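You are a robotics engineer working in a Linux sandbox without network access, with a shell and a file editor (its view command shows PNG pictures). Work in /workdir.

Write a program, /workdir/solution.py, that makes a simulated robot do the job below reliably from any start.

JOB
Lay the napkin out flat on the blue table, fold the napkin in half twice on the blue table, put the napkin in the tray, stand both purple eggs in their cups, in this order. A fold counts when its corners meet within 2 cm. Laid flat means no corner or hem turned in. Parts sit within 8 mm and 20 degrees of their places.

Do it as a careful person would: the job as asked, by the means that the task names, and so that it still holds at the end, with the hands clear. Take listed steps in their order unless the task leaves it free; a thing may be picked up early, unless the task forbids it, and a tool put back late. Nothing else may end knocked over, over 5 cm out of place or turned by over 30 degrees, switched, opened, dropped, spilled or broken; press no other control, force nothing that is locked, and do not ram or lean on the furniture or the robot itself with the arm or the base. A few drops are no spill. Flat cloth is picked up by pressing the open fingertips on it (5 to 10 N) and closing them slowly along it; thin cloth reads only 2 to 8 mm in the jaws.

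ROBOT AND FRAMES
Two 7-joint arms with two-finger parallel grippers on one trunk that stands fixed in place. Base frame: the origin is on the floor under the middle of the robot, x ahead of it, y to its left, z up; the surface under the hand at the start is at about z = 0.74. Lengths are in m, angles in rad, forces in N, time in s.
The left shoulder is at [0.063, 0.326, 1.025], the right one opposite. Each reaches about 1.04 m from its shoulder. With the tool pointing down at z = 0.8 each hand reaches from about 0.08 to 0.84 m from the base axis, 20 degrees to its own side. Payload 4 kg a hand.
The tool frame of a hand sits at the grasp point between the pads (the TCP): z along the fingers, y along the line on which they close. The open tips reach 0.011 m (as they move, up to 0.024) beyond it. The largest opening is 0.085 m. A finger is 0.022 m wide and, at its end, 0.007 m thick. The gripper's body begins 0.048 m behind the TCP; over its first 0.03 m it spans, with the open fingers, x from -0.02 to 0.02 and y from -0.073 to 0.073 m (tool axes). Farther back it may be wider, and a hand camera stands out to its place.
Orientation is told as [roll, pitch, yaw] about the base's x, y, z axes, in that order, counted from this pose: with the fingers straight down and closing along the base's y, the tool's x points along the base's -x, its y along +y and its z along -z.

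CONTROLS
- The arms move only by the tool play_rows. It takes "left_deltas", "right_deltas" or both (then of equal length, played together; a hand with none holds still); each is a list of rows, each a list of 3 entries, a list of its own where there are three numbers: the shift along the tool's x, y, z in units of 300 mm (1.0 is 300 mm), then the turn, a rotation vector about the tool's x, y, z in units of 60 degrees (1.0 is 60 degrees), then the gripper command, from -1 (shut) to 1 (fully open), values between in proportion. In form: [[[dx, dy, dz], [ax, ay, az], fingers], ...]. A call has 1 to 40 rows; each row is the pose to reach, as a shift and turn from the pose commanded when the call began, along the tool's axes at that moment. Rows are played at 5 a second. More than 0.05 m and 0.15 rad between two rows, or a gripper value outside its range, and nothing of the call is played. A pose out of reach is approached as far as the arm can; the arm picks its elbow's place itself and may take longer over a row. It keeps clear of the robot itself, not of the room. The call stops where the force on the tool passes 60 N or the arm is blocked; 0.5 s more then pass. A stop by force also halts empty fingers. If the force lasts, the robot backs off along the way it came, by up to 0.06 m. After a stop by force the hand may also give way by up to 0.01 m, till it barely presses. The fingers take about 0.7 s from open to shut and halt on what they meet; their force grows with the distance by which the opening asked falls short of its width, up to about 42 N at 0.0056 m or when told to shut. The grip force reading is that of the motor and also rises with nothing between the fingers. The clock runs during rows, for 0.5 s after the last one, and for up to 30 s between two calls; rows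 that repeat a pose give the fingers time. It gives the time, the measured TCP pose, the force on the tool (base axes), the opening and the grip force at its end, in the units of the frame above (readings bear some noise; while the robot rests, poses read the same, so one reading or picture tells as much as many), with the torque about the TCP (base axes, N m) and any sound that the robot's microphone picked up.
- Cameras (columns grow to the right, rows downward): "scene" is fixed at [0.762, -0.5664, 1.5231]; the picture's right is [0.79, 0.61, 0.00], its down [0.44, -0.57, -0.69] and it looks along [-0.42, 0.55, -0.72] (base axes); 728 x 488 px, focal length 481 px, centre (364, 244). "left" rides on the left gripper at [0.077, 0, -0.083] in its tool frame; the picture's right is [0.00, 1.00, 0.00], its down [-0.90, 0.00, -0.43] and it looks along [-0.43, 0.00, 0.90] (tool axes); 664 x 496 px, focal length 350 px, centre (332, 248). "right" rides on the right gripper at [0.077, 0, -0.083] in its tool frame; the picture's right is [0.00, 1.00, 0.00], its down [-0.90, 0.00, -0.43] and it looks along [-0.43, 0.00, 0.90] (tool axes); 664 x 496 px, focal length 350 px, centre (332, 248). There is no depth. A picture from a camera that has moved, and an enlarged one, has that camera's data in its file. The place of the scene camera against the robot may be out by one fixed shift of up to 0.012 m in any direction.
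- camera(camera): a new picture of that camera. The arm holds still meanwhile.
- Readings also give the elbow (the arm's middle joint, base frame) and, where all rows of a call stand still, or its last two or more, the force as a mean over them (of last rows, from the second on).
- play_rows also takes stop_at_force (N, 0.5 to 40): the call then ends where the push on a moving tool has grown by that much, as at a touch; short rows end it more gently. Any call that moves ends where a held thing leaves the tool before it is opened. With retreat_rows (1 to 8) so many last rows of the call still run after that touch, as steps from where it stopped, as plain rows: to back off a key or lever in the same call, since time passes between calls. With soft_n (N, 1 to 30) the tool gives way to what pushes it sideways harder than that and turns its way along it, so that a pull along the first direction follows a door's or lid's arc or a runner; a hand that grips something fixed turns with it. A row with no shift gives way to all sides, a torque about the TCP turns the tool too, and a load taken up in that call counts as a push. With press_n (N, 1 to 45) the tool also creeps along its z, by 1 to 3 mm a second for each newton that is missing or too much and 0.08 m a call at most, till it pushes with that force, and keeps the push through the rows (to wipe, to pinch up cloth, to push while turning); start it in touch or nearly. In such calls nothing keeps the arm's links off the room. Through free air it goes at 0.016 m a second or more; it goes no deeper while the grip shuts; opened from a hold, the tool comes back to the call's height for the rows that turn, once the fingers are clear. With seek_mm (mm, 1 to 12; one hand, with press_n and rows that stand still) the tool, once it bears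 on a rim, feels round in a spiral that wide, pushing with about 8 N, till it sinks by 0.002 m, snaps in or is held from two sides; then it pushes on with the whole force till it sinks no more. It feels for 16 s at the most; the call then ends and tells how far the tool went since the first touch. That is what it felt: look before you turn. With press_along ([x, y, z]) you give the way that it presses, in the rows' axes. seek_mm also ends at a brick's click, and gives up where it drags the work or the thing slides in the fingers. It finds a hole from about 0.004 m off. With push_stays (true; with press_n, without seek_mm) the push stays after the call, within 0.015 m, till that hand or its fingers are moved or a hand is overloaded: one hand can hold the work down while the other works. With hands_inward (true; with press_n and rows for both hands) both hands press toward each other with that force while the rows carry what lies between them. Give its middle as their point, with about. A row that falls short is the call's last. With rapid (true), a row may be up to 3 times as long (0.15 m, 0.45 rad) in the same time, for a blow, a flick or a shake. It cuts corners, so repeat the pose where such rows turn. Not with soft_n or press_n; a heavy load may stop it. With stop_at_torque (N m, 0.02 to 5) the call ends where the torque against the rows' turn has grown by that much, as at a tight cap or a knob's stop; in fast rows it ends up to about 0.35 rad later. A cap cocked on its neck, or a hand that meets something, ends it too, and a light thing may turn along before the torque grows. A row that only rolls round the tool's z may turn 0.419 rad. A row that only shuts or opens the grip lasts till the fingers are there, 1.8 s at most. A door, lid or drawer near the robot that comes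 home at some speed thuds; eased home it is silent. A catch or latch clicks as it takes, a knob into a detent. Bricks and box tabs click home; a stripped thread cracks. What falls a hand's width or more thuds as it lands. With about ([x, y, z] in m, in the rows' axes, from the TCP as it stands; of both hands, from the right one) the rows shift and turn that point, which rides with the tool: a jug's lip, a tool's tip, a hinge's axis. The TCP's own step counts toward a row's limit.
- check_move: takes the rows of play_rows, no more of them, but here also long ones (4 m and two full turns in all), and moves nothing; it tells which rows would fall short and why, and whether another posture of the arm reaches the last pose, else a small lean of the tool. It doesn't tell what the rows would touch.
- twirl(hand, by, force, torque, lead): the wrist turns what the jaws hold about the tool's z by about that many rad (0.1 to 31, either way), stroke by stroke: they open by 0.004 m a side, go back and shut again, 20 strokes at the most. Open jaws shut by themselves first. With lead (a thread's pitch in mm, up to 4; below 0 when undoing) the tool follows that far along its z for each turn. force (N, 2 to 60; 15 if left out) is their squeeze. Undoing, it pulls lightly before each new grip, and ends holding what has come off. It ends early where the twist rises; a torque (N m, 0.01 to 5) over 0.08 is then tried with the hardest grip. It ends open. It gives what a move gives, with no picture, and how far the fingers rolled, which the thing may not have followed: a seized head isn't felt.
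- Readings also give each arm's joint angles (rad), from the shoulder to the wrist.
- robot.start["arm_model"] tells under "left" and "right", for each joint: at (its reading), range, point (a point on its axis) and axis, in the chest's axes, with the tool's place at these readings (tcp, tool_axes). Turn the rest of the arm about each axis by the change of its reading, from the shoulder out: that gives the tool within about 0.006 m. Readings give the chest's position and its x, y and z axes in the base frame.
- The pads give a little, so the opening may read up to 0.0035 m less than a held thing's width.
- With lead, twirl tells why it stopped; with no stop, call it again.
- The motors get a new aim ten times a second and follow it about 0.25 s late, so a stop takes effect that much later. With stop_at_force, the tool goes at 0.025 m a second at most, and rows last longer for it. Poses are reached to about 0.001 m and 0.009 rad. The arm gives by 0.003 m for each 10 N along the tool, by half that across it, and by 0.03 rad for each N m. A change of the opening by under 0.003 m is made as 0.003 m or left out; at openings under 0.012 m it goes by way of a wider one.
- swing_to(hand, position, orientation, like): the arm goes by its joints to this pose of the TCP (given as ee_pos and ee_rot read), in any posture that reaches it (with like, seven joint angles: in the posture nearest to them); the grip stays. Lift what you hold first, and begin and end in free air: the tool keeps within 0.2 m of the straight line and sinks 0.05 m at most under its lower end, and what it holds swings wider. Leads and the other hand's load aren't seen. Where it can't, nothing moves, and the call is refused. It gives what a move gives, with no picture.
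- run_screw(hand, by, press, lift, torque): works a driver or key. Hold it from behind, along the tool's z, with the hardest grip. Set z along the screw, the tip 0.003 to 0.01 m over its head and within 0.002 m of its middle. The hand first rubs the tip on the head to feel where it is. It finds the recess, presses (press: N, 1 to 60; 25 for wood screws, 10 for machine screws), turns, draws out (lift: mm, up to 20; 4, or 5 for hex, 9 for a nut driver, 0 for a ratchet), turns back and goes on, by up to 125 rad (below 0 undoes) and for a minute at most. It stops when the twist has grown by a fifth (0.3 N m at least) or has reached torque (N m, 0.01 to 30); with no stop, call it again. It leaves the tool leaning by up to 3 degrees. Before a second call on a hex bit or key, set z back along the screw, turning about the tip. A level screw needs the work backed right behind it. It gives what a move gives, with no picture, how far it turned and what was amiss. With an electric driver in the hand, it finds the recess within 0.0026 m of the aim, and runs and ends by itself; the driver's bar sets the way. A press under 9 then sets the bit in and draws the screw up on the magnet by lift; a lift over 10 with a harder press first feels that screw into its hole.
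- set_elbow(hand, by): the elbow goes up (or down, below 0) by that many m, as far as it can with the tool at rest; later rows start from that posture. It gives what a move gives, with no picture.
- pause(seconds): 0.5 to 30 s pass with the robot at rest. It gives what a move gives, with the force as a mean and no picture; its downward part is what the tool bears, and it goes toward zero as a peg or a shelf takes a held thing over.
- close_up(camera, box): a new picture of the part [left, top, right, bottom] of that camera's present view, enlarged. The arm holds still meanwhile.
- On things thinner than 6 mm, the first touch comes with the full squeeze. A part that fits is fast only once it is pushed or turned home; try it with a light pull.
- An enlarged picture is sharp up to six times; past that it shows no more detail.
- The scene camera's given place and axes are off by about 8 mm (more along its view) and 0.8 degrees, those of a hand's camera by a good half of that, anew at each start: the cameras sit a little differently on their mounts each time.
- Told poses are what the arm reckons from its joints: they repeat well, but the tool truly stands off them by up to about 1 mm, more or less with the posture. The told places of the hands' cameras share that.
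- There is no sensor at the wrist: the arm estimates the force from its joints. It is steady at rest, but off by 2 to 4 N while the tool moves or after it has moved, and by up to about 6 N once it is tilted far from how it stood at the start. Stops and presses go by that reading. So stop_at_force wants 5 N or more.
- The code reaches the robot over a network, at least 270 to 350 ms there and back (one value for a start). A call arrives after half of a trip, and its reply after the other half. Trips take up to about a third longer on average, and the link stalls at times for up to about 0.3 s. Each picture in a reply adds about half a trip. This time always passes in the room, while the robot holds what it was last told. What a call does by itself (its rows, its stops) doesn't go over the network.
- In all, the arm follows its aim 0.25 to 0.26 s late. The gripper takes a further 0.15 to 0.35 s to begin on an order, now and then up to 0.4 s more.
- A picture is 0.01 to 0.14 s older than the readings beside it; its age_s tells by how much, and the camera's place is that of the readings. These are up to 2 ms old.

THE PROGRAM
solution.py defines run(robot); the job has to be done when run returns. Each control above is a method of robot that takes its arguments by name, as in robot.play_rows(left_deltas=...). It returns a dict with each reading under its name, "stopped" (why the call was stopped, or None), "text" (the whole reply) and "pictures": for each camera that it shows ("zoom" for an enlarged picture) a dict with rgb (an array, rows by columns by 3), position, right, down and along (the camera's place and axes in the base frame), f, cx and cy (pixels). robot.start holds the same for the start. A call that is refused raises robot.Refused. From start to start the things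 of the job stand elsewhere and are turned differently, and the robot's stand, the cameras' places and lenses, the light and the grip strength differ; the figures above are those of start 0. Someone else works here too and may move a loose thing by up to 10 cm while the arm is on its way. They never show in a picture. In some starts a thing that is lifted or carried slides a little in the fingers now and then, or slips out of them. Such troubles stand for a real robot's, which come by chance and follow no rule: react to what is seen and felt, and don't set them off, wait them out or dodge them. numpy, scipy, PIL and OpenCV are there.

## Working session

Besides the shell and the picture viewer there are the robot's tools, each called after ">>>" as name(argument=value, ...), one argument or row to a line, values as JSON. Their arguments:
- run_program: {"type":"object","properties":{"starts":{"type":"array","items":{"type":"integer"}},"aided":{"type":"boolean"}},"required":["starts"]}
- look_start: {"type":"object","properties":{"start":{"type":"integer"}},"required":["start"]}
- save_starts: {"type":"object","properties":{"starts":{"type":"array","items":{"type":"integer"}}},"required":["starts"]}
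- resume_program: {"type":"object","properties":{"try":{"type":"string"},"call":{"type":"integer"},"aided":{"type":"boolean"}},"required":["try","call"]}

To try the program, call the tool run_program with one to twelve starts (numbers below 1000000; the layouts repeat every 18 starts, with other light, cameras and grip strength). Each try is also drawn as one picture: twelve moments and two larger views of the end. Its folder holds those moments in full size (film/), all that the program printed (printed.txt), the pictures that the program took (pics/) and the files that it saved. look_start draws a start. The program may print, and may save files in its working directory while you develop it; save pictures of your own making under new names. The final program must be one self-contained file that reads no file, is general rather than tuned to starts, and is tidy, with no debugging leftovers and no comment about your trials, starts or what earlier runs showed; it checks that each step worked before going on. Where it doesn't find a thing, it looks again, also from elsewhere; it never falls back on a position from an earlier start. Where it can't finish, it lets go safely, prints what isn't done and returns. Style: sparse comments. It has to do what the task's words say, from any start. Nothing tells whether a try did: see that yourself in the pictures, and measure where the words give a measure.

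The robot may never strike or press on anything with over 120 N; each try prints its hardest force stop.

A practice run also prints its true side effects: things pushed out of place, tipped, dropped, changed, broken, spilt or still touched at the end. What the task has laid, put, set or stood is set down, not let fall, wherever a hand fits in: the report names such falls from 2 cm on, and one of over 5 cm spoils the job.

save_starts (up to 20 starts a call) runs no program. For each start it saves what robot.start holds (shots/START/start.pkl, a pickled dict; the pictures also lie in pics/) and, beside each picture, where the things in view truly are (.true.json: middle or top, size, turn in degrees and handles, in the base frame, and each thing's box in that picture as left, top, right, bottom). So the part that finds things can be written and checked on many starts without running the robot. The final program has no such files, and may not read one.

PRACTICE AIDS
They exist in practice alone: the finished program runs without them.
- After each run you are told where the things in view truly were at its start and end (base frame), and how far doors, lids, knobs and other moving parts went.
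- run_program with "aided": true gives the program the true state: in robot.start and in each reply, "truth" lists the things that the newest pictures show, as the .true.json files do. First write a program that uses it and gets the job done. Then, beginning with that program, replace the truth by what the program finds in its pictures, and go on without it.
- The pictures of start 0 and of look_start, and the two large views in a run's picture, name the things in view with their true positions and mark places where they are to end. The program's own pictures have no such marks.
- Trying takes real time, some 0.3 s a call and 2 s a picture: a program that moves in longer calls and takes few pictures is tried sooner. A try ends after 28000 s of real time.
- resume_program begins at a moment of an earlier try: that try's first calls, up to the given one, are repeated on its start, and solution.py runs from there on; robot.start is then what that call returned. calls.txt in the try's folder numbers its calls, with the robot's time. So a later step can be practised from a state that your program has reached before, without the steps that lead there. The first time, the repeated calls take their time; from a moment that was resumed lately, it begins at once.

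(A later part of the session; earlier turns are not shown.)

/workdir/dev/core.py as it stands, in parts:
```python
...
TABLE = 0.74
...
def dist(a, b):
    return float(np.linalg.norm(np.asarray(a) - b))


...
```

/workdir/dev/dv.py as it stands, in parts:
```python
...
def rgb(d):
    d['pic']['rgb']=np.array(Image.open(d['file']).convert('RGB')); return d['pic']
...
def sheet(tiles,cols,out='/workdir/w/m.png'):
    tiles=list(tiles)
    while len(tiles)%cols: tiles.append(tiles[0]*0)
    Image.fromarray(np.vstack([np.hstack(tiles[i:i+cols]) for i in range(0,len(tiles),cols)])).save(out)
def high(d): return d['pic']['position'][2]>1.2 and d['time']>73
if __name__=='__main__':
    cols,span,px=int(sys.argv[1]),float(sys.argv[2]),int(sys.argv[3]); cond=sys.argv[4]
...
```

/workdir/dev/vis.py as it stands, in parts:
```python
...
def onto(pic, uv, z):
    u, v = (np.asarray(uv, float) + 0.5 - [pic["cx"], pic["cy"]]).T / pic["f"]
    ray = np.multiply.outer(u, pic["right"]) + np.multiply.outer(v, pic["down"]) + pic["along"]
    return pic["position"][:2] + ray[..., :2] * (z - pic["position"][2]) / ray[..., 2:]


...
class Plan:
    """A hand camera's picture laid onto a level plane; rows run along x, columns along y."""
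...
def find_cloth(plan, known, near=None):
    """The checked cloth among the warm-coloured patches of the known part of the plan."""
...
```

>>> run_program(
  starts=[64,65,66,67,68,70,87,77,81,75,72,74],
)

```text
start 64: the program ran to its end; ended at 531 s after 223 calls; force stops 0; side effects: none; picture: runs/089_start64/film.png
truly, at the start (base frame, m): napkin middle [0.544, 0.262, 0.756], its own corners [[0.505, 0.252, 0.741], [0.444, 0.294, 0.748], [0.549, 0.364, 0.741], [0.69, 0.181, 0.743]], 33% lying open; blue table top [0.547, 0.348, 0.74], turned 90.0 degrees; breakfast tray top [0.402, -0.13, 0.745], turned -90.0 degrees; purple egg middle [0.353, -0.31, 0.775], turned 70.0 degrees; purple egg middle [0.65, -0.268, 0.761], turned 25.0 degrees; double egg cup middle [0.525, -0.13, 0.76], turned 90.0 degrees; tray middle [0.402, -0.13, 0.75], turned -90.0 degrees; drying stand middle [0.385, -0.322, 0.747], turned 160.0 degrees; green iced cake middle [0.367, 0.55, 0.752], turned -175.0 degrees
truly, at the end (base frame, m): napkin middle [0.401, -0.13, 0.748], its own corners [[0.337, -0.039, 0.756], [0.334, -0.027, 0.747], [0.34, -0.029, 0.747], [0.335, -0.032, 0.754]], 25% lying open; blue table top [0.547, 0.348, 0.74], turned 90.0 degrees; breakfast tray top [0.402, -0.13, 0.745], turned -90.0 degrees; purple egg middle [0.526, -0.096, 0.79], turned 69.0 degrees; purple egg middle [0.526, -0.165, 0.79], turned -68.0 degrees; double egg cup middle [0.525, -0.13, 0.76], turned 90.0 degrees; tray middle [0.402, -0.13, 0.75], turned -90.0 degrees; green iced cake middle [0.367, 0.55, 0.752], turned -175.0 degrees; pink cake box right side middle [0.4, 0.642, 0.741], turned to 0.0 degrees (shut 90.0, open 0.0); pink cake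 box right back ear middle [0.488, 0.642, 0.741], turned to 0.0 degrees (shut 90.0, open 0.0); pink cake box middle [0.4, 0.75, 0.741], turned -90.0 degrees; pink cake box right lid wing middle [0.574, 0.652, 0.741], turned to 0.0 degrees (shut 90.0, open 0.0); pink cake box back wall middle [0.488, 0.75, 0.741], turned to -0.0 degrees (shut 90.0, open 0.0); pink cake box lid middle [0.571, 0.75, 0.741], turned to -0.0 degrees (shut 90.0, open 0.0); drying stand middle [0.385, -0.321, 0.747], turned 160.0 degrees; pink cake box left side middle [0.4, 0.858, 0.741], turned to 0.0 degrees (shut 90.0, open 0.0)
truly, parts that move: pink cake box right back ear turns from 90 (shut) to 0 (open) degrees: 0 at the start, 0 to 0 on the way, 0 at the end; pink cake box right lid wing turns from 90 (shut) to 0 (open) degrees: 0 at the start, 0 to 0 on the way, 0 at the end; pink cake box right side turns from 90 (shut) to 0 (open) degrees: 0 at the start, 0 to 0 on the way, 0 at the end; pink cake box right front ear turns from 90 (shut) to 0 (open) degrees: -0 at the start, -0 to -0 on the way, -0 at the end; pink cake box lid turns from 90 (shut) to 0 (open) degrees: -0 at the start, -0 to -0 on the way, -0 at the end; pink cake box back wall turns from 90 (shut) to 0 (open) degrees: -0 at the start, -0 to -0 on the way, -0 at the end; pink cake box lid flap turns from 90 (shut) to 0 (open) degrees: 0 at the start, 0 to 0 on the way, 0 at the end; pink cake box front wall turns from 90 (shut) to 0 (open) degrees: -0 at the start, -0 to -0 on the way, -0 at the end
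Done.

start 65: the program ran to its end; ended at 493 s after 204 calls; force stops 0; side effects: none; picture: runs/089_start65/film.png
truly, at the start (base frame, m): napkin middle [0.651, 0.239, 0.758], its own corners [[0.611, 0.213, 0.74], [0.546, 0.241, 0.747], [0.625, 0.327, 0.741], [0.813, 0.186, 0.741]], 35% lying open; breakfast tray top [0.502, -0.18, 0.745], turned -90.0 degrees; purple egg middle [0.714, -0.316, 0.761], turned 108.0 degrees; purple egg middle [0.354, -0.361, 0.761], turned -4.0 degrees; tray middle [0.502, -0.18, 0.75], turned -90.0 degrees; drying stand middle [0.537, -0.365, 0.747], turned -180.0 degrees; double egg cup middle [0.625, -0.18, 0.76], turned 90.0 degrees; green iced cake middle [0.467, 0.5, 0.752], turned -175.0 degrees; pink cake box right side middle [0.5, 0.592, 0.741], turned to 0.0 degrees (shut 90.0, open 0.0); pink cake box right front ear middle [0.41, 0.592, 0.741], turned to -0.0 degrees (shut 90.0, open 0.0); pink cake box right back ear middle [0.588, 0.592, 0.741], turned to 0.0 degrees (shut 90.0, open 0.0)
truly, at the end (base frame, m): napkin middle [0.504, -0.178, 0.749], its own corners [[0.421, -0.094, 0.755], [0.419, -0.092, 0.748], [0.417, -0.087, 0.746], [0.428, -0.104, 0.761]], 25% lying open; blue table top [0.647, 0.298, 0.74], turned 90.0 degrees; breakfast tray top [0.502, -0.18, 0.745], turned -90.0 degrees; purple egg middle [0.627, -0.212, 0.79], turned -87.0 degrees; purple egg middle [0.625, -0.144, 0.79], turned 125.0 degrees; double egg cup middle [0.626, -0.179, 0.76], turned 90.0 degrees; tray middle [0.502, -0.18, 0.75], turned -90.0 degrees; green iced cake middle [0.467, 0.5, 0.752], turned -175.0 degrees; pink cake box right front ear middle [0.41, 0.592, 0.741], turned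 to -0.0 degrees (shut 90.0, open 0.0); pink cake box right side middle [0.5, 0.592, 0.741], turned to 0.0 degrees (shut 90.0, open 0.0); pink cake box front wall middle [0.412, 0.7, 0.741], turned to -0.0 degrees (shut 90.0, open 0.0); pink cake box wall top middle [0.387, 0.7, 0.741], turned to -0.0 degrees (shut 90.0, open 0.0); pink cake box inner wall middle [0.362, 0.7, 0.741], turned to 0.0 degrees (shut 90.0, open 0.0); pink cake box middle [0.5, 0.7, 0.741], turned -90.0 degrees; pink cake box right back ear middle [0.588, 0.592, 0.741], turned to 0.0 degrees (shut 90.0, open 0.0); drying stand middle [0.537, -0.365, 0.747], turned -180.0 degrees
truly, parts that move: pink cake box right side turns from 90 (shut) to 0 (open) degrees: 0 at the start, 0 to 0 on the way, 0 at the end; pink cake box right front ear turns from 90 (shut) to 0 (open) degrees: -0 at the start, -0 to -0 on the way, -0 at the end; pink cake box right back ear turns from 90 (shut) to 0 (open) degrees: 0 at the start, 0 to 0 on the way, 0 at the end; pink cake box right lid wing turns from 90 (shut) to 0 (open) degrees: 0 at the start, 0 to 0 on the way, 0 at the end; pink cake box lid turns from 90 (shut) to 0 (open) degrees: -0 at the start, -0 to -0 on the way, -0 at the end; pink cake box back wall turns from 90 (shut) to 0 (open) degrees: -0 at the start, -0 to -0 on the way, -0 at the end; pink cake box lid flap turns from 90 (shut) to 0 (open) degrees: 0 at the start, 0 to 0 on the way, 0 at the end; pink cake box front wall turns from 90 (shut) to 0 (open) degrees: -0 at the start, -0 to -0 on the way, -0 at the end
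Done.

start 66: the program ran to its end; ended at 617 s after 258 calls; force stops 0; side effects: none; picture: runs/089_start66/film.png
truly, at the start (base frame, m): napkin middle [0.517, 0.199, 0.758], its own corners [[0.492, 0.151, 0.741], [0.405, 0.19, 0.751], [0.485, 0.29, 0.74], [0.679, 0.183, 0.741]], 30% lying open; blue table top [0.547, 0.298, 0.74], turned 90.0 degrees; breakfast tray top [0.402, -0.18, 0.745], turned -90.0 degrees; purple egg middle [0.627, -0.377, 0.761], turned 65.0 degrees; purple egg middle [0.32, -0.406, 0.761], turned -14.0 degrees; double egg cup middle [0.525, -0.18, 0.76], turned 90.0 degrees; tray middle [0.402, -0.18, 0.75], turned -90.0 degrees; drying stand middle [0.437, -0.365, 0.747], turned -180.0 degrees
truly, at the end (base frame, m): napkin middle [0.401, -0.182, 0.748], its own corners [[0.33, -0.09, 0.757], [0.329, -0.083, 0.746], [0.332, -0.087, 0.747], [0.33, -0.084, 0.751]], 26% lying open; blue table top [0.547, 0.298, 0.74], turned 90.0 degrees; breakfast tray top [0.402, -0.181, 0.745], turned -90.0 degrees; purple egg middle [0.528, -0.217, 0.79], turned -67.0 degrees; purple egg middle [0.526, -0.149, 0.79], turned 103.0 degrees; double egg cup middle [0.526, -0.182, 0.76], turned 92.0 degrees; tray middle [0.402, -0.181, 0.75], turned -90.0 degrees; green iced cake middle [0.367, 0.5, 0.752], turned -175.0 degrees; pink cake box right side middle [0.4, 0.592, 0.741], turned to 0.0 degrees (shut 90.0, open 0.0); pink cake box right back ear middle [0.488, 0.592, 0.741], turned to 0.0 degrees (shut 90.0, open 0.0); drying stand middle [0.437, -0.365, 0.747], turned -180.0 degrees; pink cake box right front ear middle [0.31, 0.592, 0.741], turned to -0.0 degrees (shut 90.0, open 0.0); pink cake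 box middle [0.4, 0.7, 0.741], turned -90.0 degrees; pink cake box right lid wing middle [0.574, 0.602, 0.741], turned to 0.0 degrees (shut 90.0, open 0.0); pink cake box front wall middle [0.312, 0.7, 0.741], turned to -0.0 degrees (shut 90.0, open 0.0); pink cake box wall top middle [0.287, 0.7, 0.741], turned to -0.0 degrees (shut 90.0, open 0.0)
truly, parts that move: pink cake box right back ear turns from 90 (shut) to 0 (open) degrees: 0 at the start, 0 to 0 on the way, 0 at the end; pink cake box right side turns from 90 (shut) to 0 (open) degrees: 0 at the start, 0 to 0 on the way, 0 at the end; pink cake box right lid wing turns from 90 (shut) to 0 (open) degrees: 0 at the start, 0 to 0 on the way, 0 at the end; pink cake box right front ear turns from 90 (shut) to 0 (open) degrees: -0 at the start, -0 to -0 on the way, -0 at the end; pink cake box lid turns from 90 (shut) to 0 (open) degrees: -0 at the start, -0 to -0 on the way, -0 at the end; pink cake box lid flap turns from 90 (shut) to 0 (open) degrees: 0 at the start, 0 to 0 on the way, 0 at the end; pink cake box front wall turns from 90 (shut) to 0 (open) degrees: -0 at the start, -0 to -0 on the way, -0 at the end; pink cake box wall top turns from 90 (shut) to 0 (open) degrees: -0 at the start, -0 to -0 on the way, -0 at the end
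Done.

start 67: the program ran to its end; ended at 2013 s after 761 calls; force stops 0; side effects: none; picture: runs/089_start67/film.png
truly, at the start (base frame, m): napkin middle [0.632, 0.196, 0.759], its own corners [[0.617, 0.162, 0.74], [0.539, 0.171, 0.757], [0.574, 0.299, 0.741], [0.743, 0.216, 0.741]], 29% lying open; blue table top [0.647, 0.298, 0.74], turned 90.0 degrees; breakfast tray top [0.502, -0.18, 0.745], turned -90.0 degrees; purple egg middle [0.402, -0.371, 0.761], turned -127.0 degrees; purple egg middle [0.586, -0.406, 0.775], turned 89.0 degrees; tray middle [0.502, -0.18, 0.75], turned -90.0 degrees; double egg cup middle [0.625, -0.18, 0.76], turned 90.0 degrees; drying stand middle [0.552, -0.405, 0.747], turned 179.0 degrees; green iced cake middle [0.467, 0.5, 0.752], turned -175.0 degrees
truly, at the end (base frame, m): napkin middle [0.528, 0.175, 0.742], its own corners [[0.718, 0.337, 0.741], [0.37, 0.36, 0.743], [0.377, 0.017, 0.741], [0.665, 0.007, 0.741]], 94% lying open; blue table top [0.647, 0.298, 0.74], turned 90.0 degrees; breakfast tray top [0.502, -0.18, 0.745], turned -90.0 degrees; purple egg middle [0.402, -0.371, 0.761], turned -127.0 degrees; purple egg middle [0.586, -0.406, 0.775], turned 89.0 degrees; tray middle [0.502, -0.18, 0.75], turned -90.0 degrees; double egg cup middle [0.625, -0.18, 0.76], turned 90.0 degrees; drying stand middle [0.552, -0.405, 0.747], turned 179.0 degrees
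truly, parts that move: pink cake box right side turns from 90 (shut) to 0 (open) degrees: 0 at the start, 0 to 0 on the way, 0 at the end; pink cake box right back ear turns from 90 (shut) to 0 (open) degrees: 0 at the start, 0 to 0 on the way, 0 at the end; pink cake box right front ear turns from 90 (shut) to 0 (open) degrees: -0 at the start, -0 to -0 on the way, -0 at the end; pink cake box right lid wing turns from 90 (shut) to 0 (open) degrees: 0 at the start, 0 to 0 on the way, 0 at the end; pink cake box back wall turns from 90 (shut) to 0 (open) degrees: -0 at the start, -0 to -0 on the way, -0 at the end; pink cake box front wall turns from 90 (shut) to 0 (open) degrees: -0 at the start, -0 to -0 on the way, -0 at the end; pink cake box lid turns from 90 (shut) to 0 (open) degrees: -0 at the start, -0 to -0 on the way, -0 at the end; pink cake box wall top turns from 90 (shut) to 0 (open) degrees: -0 at the start, -0 to -0 on the way, -0 at the end
Stopped: the napkin would not fold with its corners meeting
Not done: lay the napkin flat and fold it twice; put the napkin in the tray; stand both eggs in their cups

start 68: the program ran to its end; ended at 502 s after 217 calls; force stops 0; side effects: none; picture: runs/089_start68/film.png
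truly, at the start (base frame, m): napkin middle [0.544, 0.125, 0.756], its own corners [[0.512, 0.098, 0.747], [0.439, 0.131, 0.744], [0.541, 0.23, 0.741], [0.693, 0.072, 0.741]], 29% lying open; blue table top [0.547, 0.248, 0.74], turned 90.0 degrees; breakfast tray top [0.402, -0.23, 0.745], turned -90.0 degrees; purple egg middle [0.536, -0.415, 0.775], turned 86.0 degrees; purple egg middle [0.398, -0.406, 0.761], turned -51.0 degrees; double egg cup middle [0.525, -0.23, 0.76], turned 90.0 degrees; tray middle [0.402, -0.23, 0.75], turned -90.0 degrees; drying stand middle [0.57, -0.418, 0.747], turned 176.0 degrees; green iced cake middle [0.367, 0.45, 0.752], turned -175.0 degrees
truly, at the end (base frame, m): napkin middle [0.401, -0.225, 0.749], its own corners [[0.339, -0.124, 0.753], [0.338, -0.121, 0.747], [0.336, -0.118, 0.746], [0.338, -0.132, 0.752]], 25% lying open; blue table top [0.547, 0.248, 0.74], turned 90.0 degrees; breakfast tray top [0.402, -0.23, 0.745], turned -90.0 degrees; purple egg middle [0.526, -0.264, 0.79], turned 89.0 degrees; purple egg middle [0.525, -0.195, 0.79], turned 81.0 degrees; double egg cup middle [0.525, -0.23, 0.76], turned 90.0 degrees; tray middle [0.402, -0.23, 0.75], turned -90.0 degrees; green iced cake middle [0.367, 0.45, 0.752], turned -175.0 degrees; pink cake box right side middle [0.4, 0.542, 0.741], turned to 0.0 degrees (shut 90.0, open 0.0); pink cake box right back ear middle [0.488, 0.542, 0.741], turned to 0.0 degrees (shut 90.0, open 0.0); pink cake box right front ear middle [0.31, 0.542, 0.741], turned to -0.0 degrees (shut 90.0, open 0.0); pink cake box middle [0.4, 0.65, 0.741], turned -90.0 degrees; pink cake box right lid wing middle [0.574, 0.552, 0.741], turned to 0.0 degrees (shut 90.0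, open 0.0); pink cake box back wall middle [0.488, 0.65, 0.741], turned to -0.0 degrees (shut 90.0, open 0.0); pink cake box front wall middle [0.312, 0.65, 0.741], turned to -0.0 degrees (shut 90.0, open 0.0); pink cake box wall top middle [0.287, 0.65, 0.741], turned to -0.0 degrees (shut 90.0, open 0.0)
truly, parts that move: pink cake box right back ear turns from 90 (shut) to 0 (open) degrees: 0 at the start, 0 to 0 on the way, 0 at the end; pink cake box right side turns from 90 (shut) to 0 (open) degrees: 0 at the start, 0 to 0 on the way, 0 at the end; pink cake box right front ear turns from 90 (shut) to 0 (open) degrees: -0 at the start, -0 to -0 on the way, -0 at the end; pink cake box right lid wing turns from 90 (shut) to 0 (open) degrees: 0 at the start, 0 to 0 on the way, 0 at the end; pink cake box lid turns from 90 (shut) to 0 (open) degrees: -0 at the start, -0 to -0 on the way, -0 at the end; pink cake box back wall turns from 90 (shut) to 0 (open) degrees: -0 at the start, -0 to -0 on the way, -0 at the end; pink cake box lid flap turns from 90 (shut) to 0 (open) degrees: 0 at the start, 0 to 0 on the way, 0 at the end; pink cake box left side turns from 90 (shut) to 0 (open) degrees: 0 at the start, 0 to 0 on the way, 0 at the end
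Done.

start 70: the program ran to its end; ended at 2125 s after 789 calls; force stops 0; side effects: none; picture: runs/089_start70/film.png
truly, at the start (base frame, m): napkin middle [0.508, 0.108, 0.756], its own corners [[0.49, 0.077, 0.74], [0.428, 0.056, 0.745], [0.402, 0.193, 0.741], [0.671, 0.116, 0.742]], 36% lying open; blue table top [0.547, 0.198, 0.74], turned 90.0 degrees; breakfast tray top [0.402, -0.28, 0.745], turned -90.0 degrees; purple egg middle [0.355, -0.54, 0.761], turned -165.0 degrees; purple egg middle [0.527, -0.501, 0.775], turned 89.0 degrees; double egg cup middle [0.525, -0.28, 0.76], turned 90.0 degrees; tray middle [0.402, -0.28, 0.75], turned -90.0 degrees; drying stand middle [0.493, -0.5, 0.747], turned 179.0 degrees
truly, at the end (base frame, m): napkin middle [0.402, -0.276, 0.749], its own corners [[0.348, -0.166, 0.746], [0.347, -0.173, 0.756], [0.342, -0.184, 0.763], [0.34, -0.169, 0.746]], 26% lying open; blue table top [0.547, 0.198, 0.74], turned 90.0 degrees; breakfast tray top [0.401, -0.281, 0.745], turned -90.0 degrees; purple egg middle [0.525, -0.318, 0.79], turned -91.0 degrees; purple egg middle [0.525, -0.252, 0.79], turned 87.0 degrees; double egg cup middle [0.525, -0.285, 0.76], turned 90.0 degrees; tray middle [0.401, -0.281, 0.75], turned -90.0 degrees; green iced cake middle [0.367, 0.4, 0.752], turned -175.0 degrees; pink cake box right side middle [0.4, 0.492, 0.741], turned to 0.0 degrees (shut 90.0, open 0.0); pink cake box right back ear middle [0.488, 0.492, 0.741], turned to 0.0 degrees (shut 90.0, open 0.0); pink cake box right lid wing middle [0.574, 0.502, 0.741], turned to 0.0 degrees (shut 90.0, open 0.0); pink cake box lid middle [0.571, 0.6, 0.741], turned to -0.0 degrees (shut 90.0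, open 0.0); drying stand middle [0.493, -0.501, 0.747], turned 179.0 degrees; pink cake box lid flap middle [0.65, 0.6, 0.741], turned to 0.0 degrees (shut 90.0, open 0.0); leaflet middle [0.79, 0.6, 0.873], turned -90.0 degrees
truly, parts that move: pink cake box right back ear turns from 90 (shut) to 0 (open) degrees: 0 at the start, 0 to 0 on the way, 0 at the end; pink cake box right side turns from 90 (shut) to 0 (open) degrees: 0 at the start, 0 to 0 on the way, 0 at the end; pink cake box right lid wing turns from 90 (shut) to 0 (open) degrees: 0 at the start, 0 to 0 on the way, 0 at the end; pink cake box right front ear turns from 90 (shut) to 0 (open) degrees: -0 at the start, -0 to -0 on the way, -0 at the end; pink cake box lid turns from 90 (shut) to 0 (open) degrees: -0 at the start, -0 to -0 on the way, -0 at the end; pink cake box lid flap turns from 90 (shut) to 0 (open) degrees: 0 at the start, 0 to 0 on the way, 0 at the end
Done.

start 87: the program ran to its end; ended at 1337 s after 519 calls; force stops 0; side effects: none; picture: runs/089_start87/film.png
truly, at the start (base frame, m): napkin middle [0.662, 0.328, 0.759], its own corners [[0.63, 0.313, 0.741], [0.563, 0.351, 0.741], [0.654, 0.423, 0.741], [0.798, 0.253, 0.741]], 28% lying open; blue table top [0.697, 0.398, 0.74], turned 90.0 degrees; breakfast tray top [0.552, -0.08, 0.745], turned -90.0 degrees; purple egg middle [0.423, -0.273, 0.761], turned 0.0 degrees; purple egg middle [0.777, -0.271, 0.761], turned 17.0 degrees; tray middle [0.552, -0.08, 0.75], turned -90.0 degrees; double egg cup middle [0.675, -0.08, 0.76], turned 90.0 degrees; drying stand middle [0.587, -0.265, 0.747], turned -180.0 degrees; green iced cake middle [0.517, 0.6, 0.752], turned -175.0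 degrees
truly, at the end (base frame, m): napkin middle [0.551, -0.076, 0.748], its own corners [[0.482, 0.022, 0.748], [0.478, 0.019, 0.746], [0.477, 0.014, 0.755], [0.481, 0.02, 0.755]], 25% lying open; blue table top [0.697, 0.398, 0.74], turned 90.0 degrees; breakfast tray top [0.552, -0.08, 0.745], turned -90.0 degrees; purple egg middle [0.674, -0.047, 0.79], turned 146.0 degrees; purple egg middle [0.675, -0.115, 0.79], turned -87.0 degrees; double egg cup middle [0.675, -0.08, 0.76], turned 90.0 degrees; tray middle [0.552, -0.08, 0.75], turned -90.0 degrees; pink cake box right front ear middle [0.46, 0.692, 0.741], turned to -0.0 degrees (shut 90.0, open 0.0); green iced cake middle [0.517, 0.6, 0.752], turned -175.0 degrees; pink cake box right side middle [0.55, 0.692, 0.741], turned to 0.0 degrees (shut 90.0, open 0.0); pink cake box inner wall middle [0.413, 0.8, 0.741], turned to 0.0 degrees (shut 90.0, open 0.0); pink cake box wall top middle [0.437, 0.8, 0.741], turned to -0.0 degrees (shut 90.0, open 0.0); pink cake box front wall middle [0.462, 0.8, 0.741], turned to -0.0 degrees (shut 90.0, open 0.0); drying stand middle [0.587, -0.265, 0.747], turned -180.0 degrees; pink cake box middle [0.55, 0.8, 0.741], turned -90.0 degrees; pink cake box right back ear middle [0.638, 0.692, 0.741], turned to 0.0 degrees (shut 90.0, open 0.0)
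truly, parts that move: pink cake box right back ear turns from 90 (shut) to 0 (open) degrees: 0 at the start, 0 to 0 on the way, 0 at the end; pink cake box right side turns from 90 (shut) to 0 (open) degrees: 0 at the start, 0 to 0 on the way, 0 at the end; pink cake box right lid wing turns from 90 (shut) to 0 (open) degrees: 0 at the start, 0 to 0 on the way, 0 at the end; pink cake box right front ear turns from 90 (shut) to 0 (open) degrees: -0 at the start, -0 to -0 on the way, -0 at the end; pink cake box back wall turns from 90 (shut) to 0 (open) degrees: -0 at the start, -0 to -0 on the way, -0 at the end; pink cake box lid turns from 90 (shut) to 0 (open) degrees: -0 at the start, -0 to -0 on the way, -0 at the end; pink cake box lid flap turns from 90 (shut) to 0 (open) degrees: 0 at the start, 0 to 0 on the way, 0 at the end; pink cake box wall top turns from 90 (shut) to 0 (open) degrees: -0 at the start, -0 to -0 on the way, -0 at the end
Done.

start 77: the program ran to its end; ended at 1259 s after 494 calls; force stops 0; side effects: none; picture: runs/089_start77/film.png
truly, at the start (base frame, m): napkin middle [0.564, 0.33, 0.757], its own corners [[0.537, 0.293, 0.741], [0.465, 0.333, 0.766], [0.503, 0.449, 0.741], [0.707, 0.273, 0.741]], 32% lying open; blue table top [0.597, 0.348, 0.74], turned 90.0 degrees; breakfast tray top [0.452, -0.13, 0.745], turned -90.0 degrees; purple egg middle [0.4, -0.347, 0.761], turned -173.0 degrees; purple egg middle [0.607, -0.322, 0.775], turned 83.0 degrees; double egg cup middle [0.575, -0.13, 0.76], turned 90.0 degrees; tray middle [0.452, -0.13, 0.75], turned -90.0 degrees; drying stand middle [0.573, -0.318, 0.747], turned 173.0 degrees; green iced cake middle [0.417, 0.55, 0.752], turned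 -175.0 degrees
truly, at the end (base frame, m): napkin middle [0.452, -0.128, 0.75], its own corners [[0.373, -0.033, 0.746], [0.371, -0.044, 0.748], [0.369, -0.043, 0.746], [0.372, -0.047, 0.747]], 25% lying open; blue table top [0.597, 0.348, 0.74], turned 90.0 degrees; breakfast tray top [0.452, -0.13, 0.745], turned -90.0 degrees; purple egg middle [0.576, -0.097, 0.79], turned -78.0 degrees; purple egg middle [0.576, -0.166, 0.79], turned 82.0 degrees; double egg cup middle [0.576, -0.131, 0.76], turned 89.0 degrees; tray middle [0.452, -0.13, 0.75], turned -90.0 degrees; green iced cake middle [0.417, 0.55, 0.752], turned -175.0 degrees; pink cake box right side middle [0.45, 0.642, 0.741], turned to 0.0 degrees (shut 90.0, open 0.0); pink cake box right back ear middle [0.538, 0.642, 0.741], turned to 0.0 degrees (shut 90.0, open 0.0); pink cake box middle [0.45, 0.75, 0.741], turned -90.0 degrees; pink cake box front wall middle [0.362, 0.75, 0.741], turned to -0.0 degrees (shut 90.0, open 0.0); pink cake box wall top middle [0.337, 0.75, 0.741], turned to -0.0 degrees (shut 90.0, open 0.0); pink cake box inner wall middle [0.313, 0.75, 0.741], turned to 0.0 degrees (shut 90.0, open 0.0); pink cake box back wall middle [0.539, 0.75, 0.741], turned to -0.0 degrees (shut 90.0, open 0.0); drying stand middle [0.573, -0.318, 0.747], turned 173.0 degrees
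truly, parts that move: pink cake box right side turns from 90 (shut) to 0 (open) degrees: 0 at the start, 0 to 0 on the way, 0 at the end; pink cake box right back ear turns from 90 (shut) to 0 (open) degrees: 0 at the start, 0 to 0 on the way, 0 at the end; pink cake box right front ear turns from 90 (shut) to 0 (open) degrees: -0 at the start, -0 to -0 on the way, -0 at the end; pink cake box right lid wing turns from 90 (shut) to 0 (open) degrees: 0 at the start, 0 to 0 on the way, 0 at the end; pink cake box back wall turns from 90 (shut) to 0 (open) degrees: -0 at the start, -0 to -0 on the way, -0 at the end; pink cake box lid turns from 90 (shut) to 0 (open) degrees: -0 at the start, -0 to -0 on the way, -0 at the end; pink cake box front wall turns from 90 (shut) to 0 (open) degrees: -0 at the start, -0 to -0 on the way, -0 at the end; pink cake box wall top turns from 90 (shut) to 0 (open) degrees: -0 at the start, -0 to -0 on the way, -0 at the end
Done.

start 81: the program ran to its end; ended at 2154 s after 791 calls; force stops 0; side effects: none; picture: runs/089_start81/film.png
truly, at the start (base frame, m): napkin middle [0.484, 0.236, 0.755], its own corners [[0.448, 0.221, 0.741], [0.393, 0.289, 0.745], [0.506, 0.329, 0.741], [0.594, 0.114, 0.741]], 32% lying open; blue table top [0.547, 0.398, 0.74], turned 90.0 degrees; breakfast tray top [0.402, -0.08, 0.745], turned -90.0 degrees; purple egg middle [0.264, -0.277, 0.761], turned 26.0 degrees; purple egg middle [0.595, -0.292, 0.761], turned 42.0 degrees; tray middle [0.402, -0.08, 0.75], turned -90.0 degrees; double egg cup middle [0.525, -0.08, 0.76], turned 90.0 degrees; drying stand middle [0.437, -0.265, 0.747], turned -180.0 degrees; green iced cake middle [0.367, 0.6, 0.752],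 turned -175.0 degrees
truly, at the end (base frame, m): napkin middle [0.402, -0.077, 0.748], its own corners [[0.333, 0.011, 0.76], [0.334, 0.017, 0.761], [0.339, 0.023, 0.752], [0.336, 0.023, 0.751]], 26% lying open; blue table top [0.547, 0.398, 0.74], turned 90.0 degrees; breakfast tray top [0.402, -0.08, 0.745], turned -90.0 degrees; purple egg middle [0.524, -0.046, 0.79], turned 129.0 degrees; purple egg middle [0.525, -0.116, 0.79], turned -69.0 degrees; double egg cup middle [0.525, -0.08, 0.76], turned 90.0 degrees; tray middle [0.402, -0.08, 0.75], turned -90.0 degrees; green iced cake middle [0.367, 0.6, 0.752], turned -175.0 degrees; pink cake box right side middle [0.4, 0.692, 0.741], turned to 0.0 degrees (shut 90.0, open 0.0); pink cake box right back ear middle [0.488, 0.692, 0.741], turned to 0.0 degrees (shut 90.0, open 0.0); pink cake box middle [0.4, 0.8, 0.741], turned -90.0 degrees; pink cake box back wall middle [0.489, 0.8, 0.741], turned to -0.0 degrees (shut 90.0, open 0.0); pink cake box right lid wing middle [0.574, 0.702, 0.741], turned to 0.0 degrees (shut 90.0, open 0.0); pink cake box front wall middle [0.312, 0.8, 0.741], turned to -0.0 degrees (shut 90.0, open 0.0); pink cake box wall top middle [0.287, 0.8, 0.741], turned to -0.0 degrees (shut 90.0, open 0.0); drying stand middle [0.437, -0.265, 0.747], turned -180.0 degrees
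truly, parts that move: pink cake box right back ear turns from 90 (shut) to 0 (open) degrees: 0 at the start, 0 to 0 on the way, 0 at the end; pink cake box right side turns from 90 (shut) to 0 (open) degrees: 0 at the start, 0 to 0 on the way, 0 at the end; pink cake box right lid wing turns from 90 (shut) to 0 (open) degrees: 0 at the start, 0 to 0 on the way, 0 at the end; pink cake box right front ear turns from 90 (shut) to 0 (open) degrees: -0 at the start, -0 to -0 on the way, -0 at the end; pink cake box back wall turns from 90 (shut) to 0 (open) degrees: -0 at the start, -0 to -0 on the way, -0 at the end; pink cake box lid turns from 90 (shut) to 0 (open) degrees: -0 at the start, -0 to -0 on the way, -0 at the end; pink cake box lid flap turns from 90 (shut) to 0 (open) degrees: 0 at the start, 0 to 0 on the way, 0 at the end; pink cake box front wall turns from 90 (shut) to 0 (open) degrees: -0 at the start, -0 to -0 on the way, -0 at the end
Done.

start 75: the program ran to its end; ended at 537 s after 227 calls; force stops 0; side effects: none; picture: runs/089_start75/film.png
truly, at the start (base frame, m): napkin middle [0.646, 0.212, 0.756], its own corners [[0.609, 0.199, 0.741], [0.552, 0.261, 0.751], [0.631, 0.321, 0.741], [0.769, 0.108, 0.742]], 32% lying open; blue table top [0.697, 0.348, 0.74], turned 90.0 degrees; breakfast tray top [0.552, -0.13, 0.745], turned -90.0 degrees; purple egg middle [0.442, -0.31, 0.761], turned -150.0 degrees; purple egg middle [0.77, -0.296, 0.761], turned 133.0 degrees; green iced cake middle [0.517, 0.55, 0.752], turned -175.0 degrees
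truly, at the end (base frame, m): napkin middle [0.551, -0.136, 0.748], its own corners [[0.449, -0.072, 0.752], [0.451, -0.074, 0.748], [0.451, -0.07, 0.747], [0.454, -0.078, 0.756]], 25% lying open; blue table top [0.697, 0.348, 0.74], turned 90.0 degrees; breakfast tray top [0.552, -0.13, 0.745], turned -90.0 degrees; purple egg middle [0.675, -0.096, 0.79], turned 140.0 degrees; purple egg middle [0.678, -0.162, 0.79], turned -113.0 degrees; double egg cup middle [0.676, -0.128, 0.76], turned 93.0 degrees; tray middle [0.552, -0.13, 0.75], turned -90.0 degrees; pink cake box right front ear middle [0.46, 0.642, 0.741], turned to -0.0 degrees (shut 90.0, open 0.0); green iced cake middle [0.517, 0.55, 0.752], turned -175.0 degrees; pink cake box right side middle [0.55, 0.642, 0.741], turned to 0.0 degrees (shut 90.0, open 0.0); pink cake box inner wall middle [0.413, 0.75, 0.741], turned to 0.0 degrees (shut 90.0, open 0.0); pink cake box wall top middle [0.437, 0.75, 0.741], turned to -0.0 degrees (shut 90.0, open 0.0); pink cake box front wall middle [0.462, 0.75, 0.741], turned to -0.0 degrees (shut 90.0, open 0.0); drying stand middle [0.587, -0.315, 0.747], turned -180.0 degrees; pink cake box middle [0.55, 0.75, 0.741], turned -90.0 degrees; pink cake box right back ear middle [0.638, 0.642, 0.741], turned to 0.0 degrees (shut 90.0, open 0.0)
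truly, parts that move: pink cake box right back ear turns from 90 (shut) to 0 (open) degrees: 0 at the start, 0 to 0 on the way, 0 at the end; pink cake box right side turns from 90 (shut) to 0 (open) degrees: 0 at the start, 0 to 0 on the way, 0 at the end; pink cake box right lid wing turns from 90 (shut) to 0 (open) degrees: 0 at the start, 0 to 0 on the way, 0 at the end; pink cake box right front ear turns from 90 (shut) to 0 (open) degrees: -0 at the start, -0 to -0 on the way, -0 at the end; pink cake box back wall turns from 90 (shut) to 0 (open) degrees: -0 at the start, -0 to -0 on the way, -0 at the end; pink cake box lid turns from 90 (shut) to 0 (open) degrees: -0 at the start, -0 to -0 on the way, -0 at the end; pink cake box front wall turns from 90 (shut) to 0 (open) degrees: -0 at the start, -0 to -0 on the way, -0 at the end; pink cake box lid flap turns from 90 (shut) to 0 (open) degrees: 0 at the start, 0 to 0 on the way, 0 at the end
Done.

start 72: the program ran to its end; ended at 450 s after 190 calls; force stops 0; side effects: none; picture: runs/089_start72/film.png
truly, at the start (base frame, m): napkin middle [0.569, 0.157, 0.756], its own corners [[0.532, 0.149, 0.741], [0.465, 0.186, 0.754], [0.565, 0.277, 0.741], [0.7, 0.075, 0.741]], 31% lying open; blue table top [0.597, 0.298, 0.74], turned 90.0 degrees; breakfast tray top [0.452, -0.18, 0.745], turned -90.0 degrees; purple egg middle [0.382, -0.395, 0.775], turned 90.0 degrees; purple egg middle [0.45, -0.395, 0.775], turned 90.0 degrees; tray middle [0.452, -0.18, 0.75], turned -90.0 degrees; double egg cup middle [0.575, -0.18, 0.76], turned 90.0 degrees; drying stand middle [0.416, -0.395, 0.747], turned 180.0 degrees; green iced cake middle [0.417, 0.5, 0.752], turned -175.0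 degrees; pink cake box right side middle [0.45, 0.592, 0.741], turned to 0.0 degrees (shut 90.0, open 0.0); pink cake box right back ear middle [0.538, 0.592, 0.741], turned to 0.0 degrees (shut 90.0, open 0.0)
truly, at the end (base frame, m): napkin middle [0.445, -0.176, 0.749], its own corners [[0.368, -0.087, 0.749], [0.366, -0.084, 0.748], [0.365, -0.081, 0.746], [0.37, -0.096, 0.754]], 25% lying open; blue table top [0.597, 0.298, 0.74], turned 90.0 degrees; breakfast tray top [0.452, -0.18, 0.745], turned -90.0 degrees; purple egg middle [0.576, -0.214, 0.79], turned 78.0 degrees; purple egg middle [0.573, -0.147, 0.79], turned 97.0 degrees; double egg cup middle [0.575, -0.18, 0.76], turned 90.0 degrees; tray middle [0.452, -0.18, 0.75], turned -90.0 degrees; green iced cake middle [0.417, 0.5, 0.752], turned -175.0 degrees; pink cake box right side middle [0.45, 0.592, 0.741], turned to 0.0 degrees (shut 90.0, open 0.0); pink cake box right front ear middle [0.36, 0.592, 0.741], turned to -0.0 degrees (shut 90.0, open 0.0); pink cake box right back ear middle [0.538, 0.592, 0.741], turned to 0.0 degrees (shut 90.0, open 0.0); pink cake box middle [0.45, 0.7, 0.741], turned -90.0 degrees; pink cake box front wall middle [0.362, 0.7, 0.741], turned to -0.0 degrees (shut 90.0, open 0.0); pink cake box wall top middle [0.337, 0.7, 0.741], turned to -0.0 degrees (shut 90.0, open 0.0); drying stand middle [0.416, -0.396, 0.747], turned 180.0 degrees; pink cake box inner wall middle [0.312, 0.7, 0.741], turned to 0.0 degrees (shut 90.0, open 0.0)
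truly, parts that move: pink cake box right side turns from 90 (shut) to 0 (open) degrees: 0 at the start, 0 to 0 on the way, 0 at the end; pink cake box right back ear turns from 90 (shut) to 0 (open) degrees: 0 at the start, 0 to 0 on the way, 0 at the end; pink cake box right lid wing turns from 90 (shut) to 0 (open) degrees: 0 at the start, 0 to 0 on the way, 0 at the end; pink cake box right front ear turns from 90 (shut) to 0 (open) degrees: -0 at the start, -0 to -0 on the way, -0 at the end; pink cake box back wall turns from 90 (shut) to 0 (open) degrees: -0 at the start, -0 to -0 on the way, -0 at the end; pink cake box lid turns from 90 (shut) to 0 (open) degrees: -0 at the start, -0 to -0 on the way, -0 at the end; pink cake box lid flap turns from 90 (shut) to 0 (open) degrees: 0 at the start, 0 to 0 on the way, 0 at the end; pink cake box front wall turns from 90 (shut) to 0 (open) degrees: -0 at the start, -0 to -0 on the way, -0 at the end
Done.

start 74: the program ran to its end; ended at 2099 s after 796 calls; force stops 0; side effects: none; picture: runs/089_start74/film.png
truly, at the start (base frame, m): napkin middle [0.42, 0.152, 0.759], its own corners [[0.364, 0.134, 0.741], [0.317, 0.146, 0.758], [0.375, 0.243, 0.741], [0.597, 0.136, 0.741]], 29% lying open; blue table top [0.547, 0.248, 0.74], turned 90.0 degrees; breakfast tray top [0.402, -0.23, 0.745], turned -90.0 degrees; purple egg middle [0.416, -0.407, 0.775], turned 88.0 degrees; purple egg middle [0.484, -0.41, 0.775], turned 88.0 degrees; double egg cup middle [0.525, -0.23, 0.76], turned 90.0 degrees; drying stand middle [0.45, -0.408, 0.747], turned 178.0 degrees; tray middle [0.402, -0.23, 0.75], turned -90.0 degrees; green iced cake middle [0.367, 0.45, 0.752], turned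 -175.0 degrees
truly, at the end (base frame, m): napkin middle [0.402, -0.231, 0.748], its own corners [[0.325, -0.14, 0.753], [0.32, -0.143, 0.746], [0.323, -0.151, 0.762], [0.335, -0.159, 0.748]], 25% lying open; blue table top [0.547, 0.248, 0.74], turned 90.0 degrees; breakfast tray top [0.402, -0.23, 0.745], turned -90.0 degrees; purple egg middle [0.527, -0.195, 0.79], turned 86.0 degrees; purple egg middle [0.524, -0.262, 0.79], turned 77.0 degrees; double egg cup middle [0.526, -0.229, 0.76], turned 90.0 degrees; tray middle [0.402, -0.23, 0.75], turned -90.0 degrees; green iced cake middle [0.367, 0.45, 0.752], turned -175.0 degrees; pink cake box right side middle [0.4, 0.542, 0.741], turned to 0.0 degrees (shut 90.0, open 0.0); pink cake box right back ear middle [0.488, 0.542, 0.741], turned to 0.0 degrees (shut 90.0, open 0.0); pink cake box right lid wing middle [0.574, 0.552, 0.741], turned to 0.0 degrees (shut 90.0, open 0.0); pink cake box back wall middle [0.489, 0.65, 0.741], turned to -0.0 degrees (shut 90.0, open 0.0); drying stand middle [0.45, -0.408, 0.747], turned 177.0 degrees; pink cake box lid middle [0.572, 0.65, 0.741], turned to -0.0 degrees (shut 90.0, open 0.0); pink cake box lid flap middle [0.65, 0.65, 0.741], turned to 0.0 degrees (shut 90.0, open 0.0); leaflet middle [0.791, 0.65, 0.873], turned -90.0 degrees
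truly, parts that move: pink cake box right back ear turns from 90 (shut) to 0 (open) degrees: 0 at the start, 0 to 0 on the way, 0 at the end; pink cake box right side turns from 90 (shut) to 0 (open) degrees: 0 at the start, 0 to 0 on the way, 0 at the end; pink cake box right lid wing turns from 90 (shut) to 0 (open) degrees: 0 at the start, 0 to 0 on the way, 0 at the end; pink cake box right front ear turns from 90 (shut) to 0 (open) degrees: -0 at the start, -0 to -0 on the way, -0 at the end; pink cake box back wall turns from 90 (shut) to 0 (open) degrees: -0 at the start, -0 to -0 on the way, -0 at the end; pink cake box lid turns from 90 (shut) to 0 (open) degrees: -0 at the start, -0 to -0 on the way, -0 at the end; pink cake box lid flap turns from 90 (shut) to 0 (open) degrees: 0 at the start, 0 to 0 on the way, 0 at the end
Done.
```

```bash
cd /workdir/dev; ls ../runs/089_start65/pics | head -30; cat ../runs/089_start65/pics/$(ls ../runs/089_start65/pics | grep zoom.json | tail -1); head -12 ../runs/089_start65/calls.txt; cat mock.py | head -60
```

```text
000_left.json
000_left.png
000_right.json
000_right.png
000_scene.json
000_scene.png
005_zoom.json
005_zoom.png
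007_zoom.json
007_zoom.png
008_zoom.json
008_zoom.png
011_zoom.json
011_zoom.png
013_zoom.json
013_zoom.png
016_zoom.json
016_zoom.png
018_zoom.json
018_zoom.png
022_zoom.json
022_zoom.png
024_zoom.json
024_zoom.png
028_zoom.json
028_zoom.png
031_zoom.json
031_zoom.png
033_zoom.json
033_zoom.png
{"position": [0.6482, -0.1395, 1.0333], "right": [-0.0011, -1.0, 0.0025], "down": [-0.9426, 0.0019, 0.334], "along": [-0.334, -0.002, -0.9426], "f": 560.0, "cx": 332.0, "cy": 396.8, "age_s": 0.021}1 8.8 s swing_to
2 18.7 s swing_to
3 19.0 s close_up
4 21.7 s play_rows
5 22.1 s close_up
6 22.6 s close_up
7 25.6 s play_rows
8 26.0 s close_up
9 28.3 s play_rows
10 28.6 s close_up
11 31.7 s play_rows
12 32.1 s close_up
import pickle, json, sys, os, runpy, numpy as np, math
from scipy.spatial.transform import Rotation as Rot
F=np.diag([-1.,1,-1])
class Robot:
    class Refused(Exception): pass
    def __init__(s,n):
        s.start=pickle.load(open(f'/workdir/shots/{n}/start.pkl','rb'))
        s.truth=sum((json.load(open(f'/workdir/shots/{n}/pics/000_{c}.true.json'))['things'] for c in ('scene','right')),[])
        s.start['truth']=s.truth; s.r=dict(s.start); s.n=0
    def play_rows(s,**k):
        for h in ('left','right'):
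            rows=k.get(h+'_deltas')
            if not rows: continue
            assert len(rows)<=40
            R=Rot.from_euler('xyz',s.r[h+'_ee_rot']).as_matrix()@F; p=np.array(s.r[h+'_ee_pos']); q0,Q0=p,R
            for d,a,g in rows:
                q=p+R@np.array(d)*0.3; Q=R@Rot.from_rotvec(np.array(a)*math.pi/3).as_matrix()
                assert np.linalg.norm(q-q0)<0.05 and Rot.from_matrix(Q0.T@Q).magnitude()<0.15
                q0,Q0=q,Q
            s.r[h+'_ee_pos']=q.tolist(); s.r[h+'_ee_rot']=Rot.from_matrix(Q@F).as_euler('xyz').tolist(); s.r[h+'_gripper_width']=max(0.002,(g+1)/2*0.085)
        s.r['time']+=len(rows or k['left_deltas'])*0.2+0.9
        return dict(s.r)
    def swing_to(s,hand,position,orientation,like=None):
        s.r[hand+'_ee_pos']=position; s.r[hand+'_ee_rot']=orientation; return dict(s.r)
    def camera(s,camera):
        T=[t for t in s.truth if t['name']=='napkin'][0]; s.n+=1
        T.update(own_corners=[[.3,0,.74],[.3,.35,.74],[.65,.35,.74],[.65,0,.74]],lies_open=0.95,centre=[.475,.175,.74])
        return dict(pictures={camera:s.start['pictures'][camera]},truth=s.truth)
    def close_up(s,camera,box): return dict(pictures={'zoom':s.start['pictures'][camera]},truth=s.truth)
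os.chdir('/tmp'); open('log.txt','w')
runpy.run_path('/workdir/solution.py')['run'](Robot(int(sys.argv[1])))
print(open('log.txt').read()[-int(sys.argv[2]):])
```

```bash
cd /workdir/dev; cat > t62.py <<'E'
from dv import *
def load(f):
    p={k:(np.array(v) if isinstance(v,list) else v) for k,v in json.load(open(f)).items()}; p['f_']=f; return p
def im(p):
    p['rgb']=np.array(Image.open(p['f_'][:-4]+'png').convert('RGB')); return p
TR={64:(.402,-.13),65:(.502,-.18),66:(.402,-.18),68:(.402,-.23),70:(.402,-.28),87:(.552,-.08),77:(.452,-.13),81:(.402,-.08),75:(.552,-.13),72:(.452,-.18),74:(.402,-.23),67:(.502,-.18)}
def T(p,c,span,px,z,txt):
    pl=Plan(im(p),c-span/2,c+span/2+span/px,z,span/px); a=np.ascontiguousarray(pl.rgb[:px,:px][::-1,::-1].clip(0,255).astype('u1')); cv2.putText(a,txt,(2,11),0,0.4,(255,255,255),1); return a
def allp(s):
    times={int(l.split()[0]):float(l.split()[1]) for l in open(f'../runs/089_start{s}/calls.txt')}
    P=[load(f) for f in sorted(glob.glob(f'../runs/089_start{s}/pics/*_zoom.json'))]
    for p in P:
        p['n']=int(os.path.basename(p['f_'])[:3]); p['t']=times.get(p['n'],0); p['aim']=onto(p,[p['cx'],p['cy']-0.27*p['f']],TABLE)
    return P
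if __name__=='__main__':
    tiles=[]
    for s in (65,70,74,72):
        P=allp(s); tr=np.array(TR[s])
        hi=[p for p in P if p['position'][2]>1.2 and p['t']>80]
        ov=[p for p in hi if dist(p['aim'],tr)>0.25 and p['aim'][1]>tr[1]]
        last=ov[-1]; after=[p for p in hi if p['n']>last['n'] and dist(p['aim'],tr)<0.08]
        pl=Plan(im(last),last['aim']-0.3,last['aim']+0.3,0.741); cl=find_cloth(pl,pl.seen&(pl.grid[...,1]>tr[1]+0.145))
        tiles+=[T(last,cl.middle,0.26,400,0.741,f"{s} n{last['n']} t{last['t']:.0f}"),T(after[1],tr,0.26,400,0.748,f"n{after[1]['n']}"),T(after[-1],tr,0.26,400,0.748,f"n{after[-1]['n']}")]
        print(s,[(p['n'],p['t']) for p in after])
    sheet(tiles,3)
E
python t62.py
```

```text
65 [(161, 412.4), (169, 427.0), (171, 430.0), (174, 432.9), (178, 438.4)]
70 [(761, 2075.4), (768, 2087.7), (770, 2093.4), (774, 2104.5)]
74 [(787, 2086.5), (794, 2096.6), (796, 2098.4)]
72 [(144, 364.5), (152, 386.3), (157, 393.3), (163, 402.1)]
```

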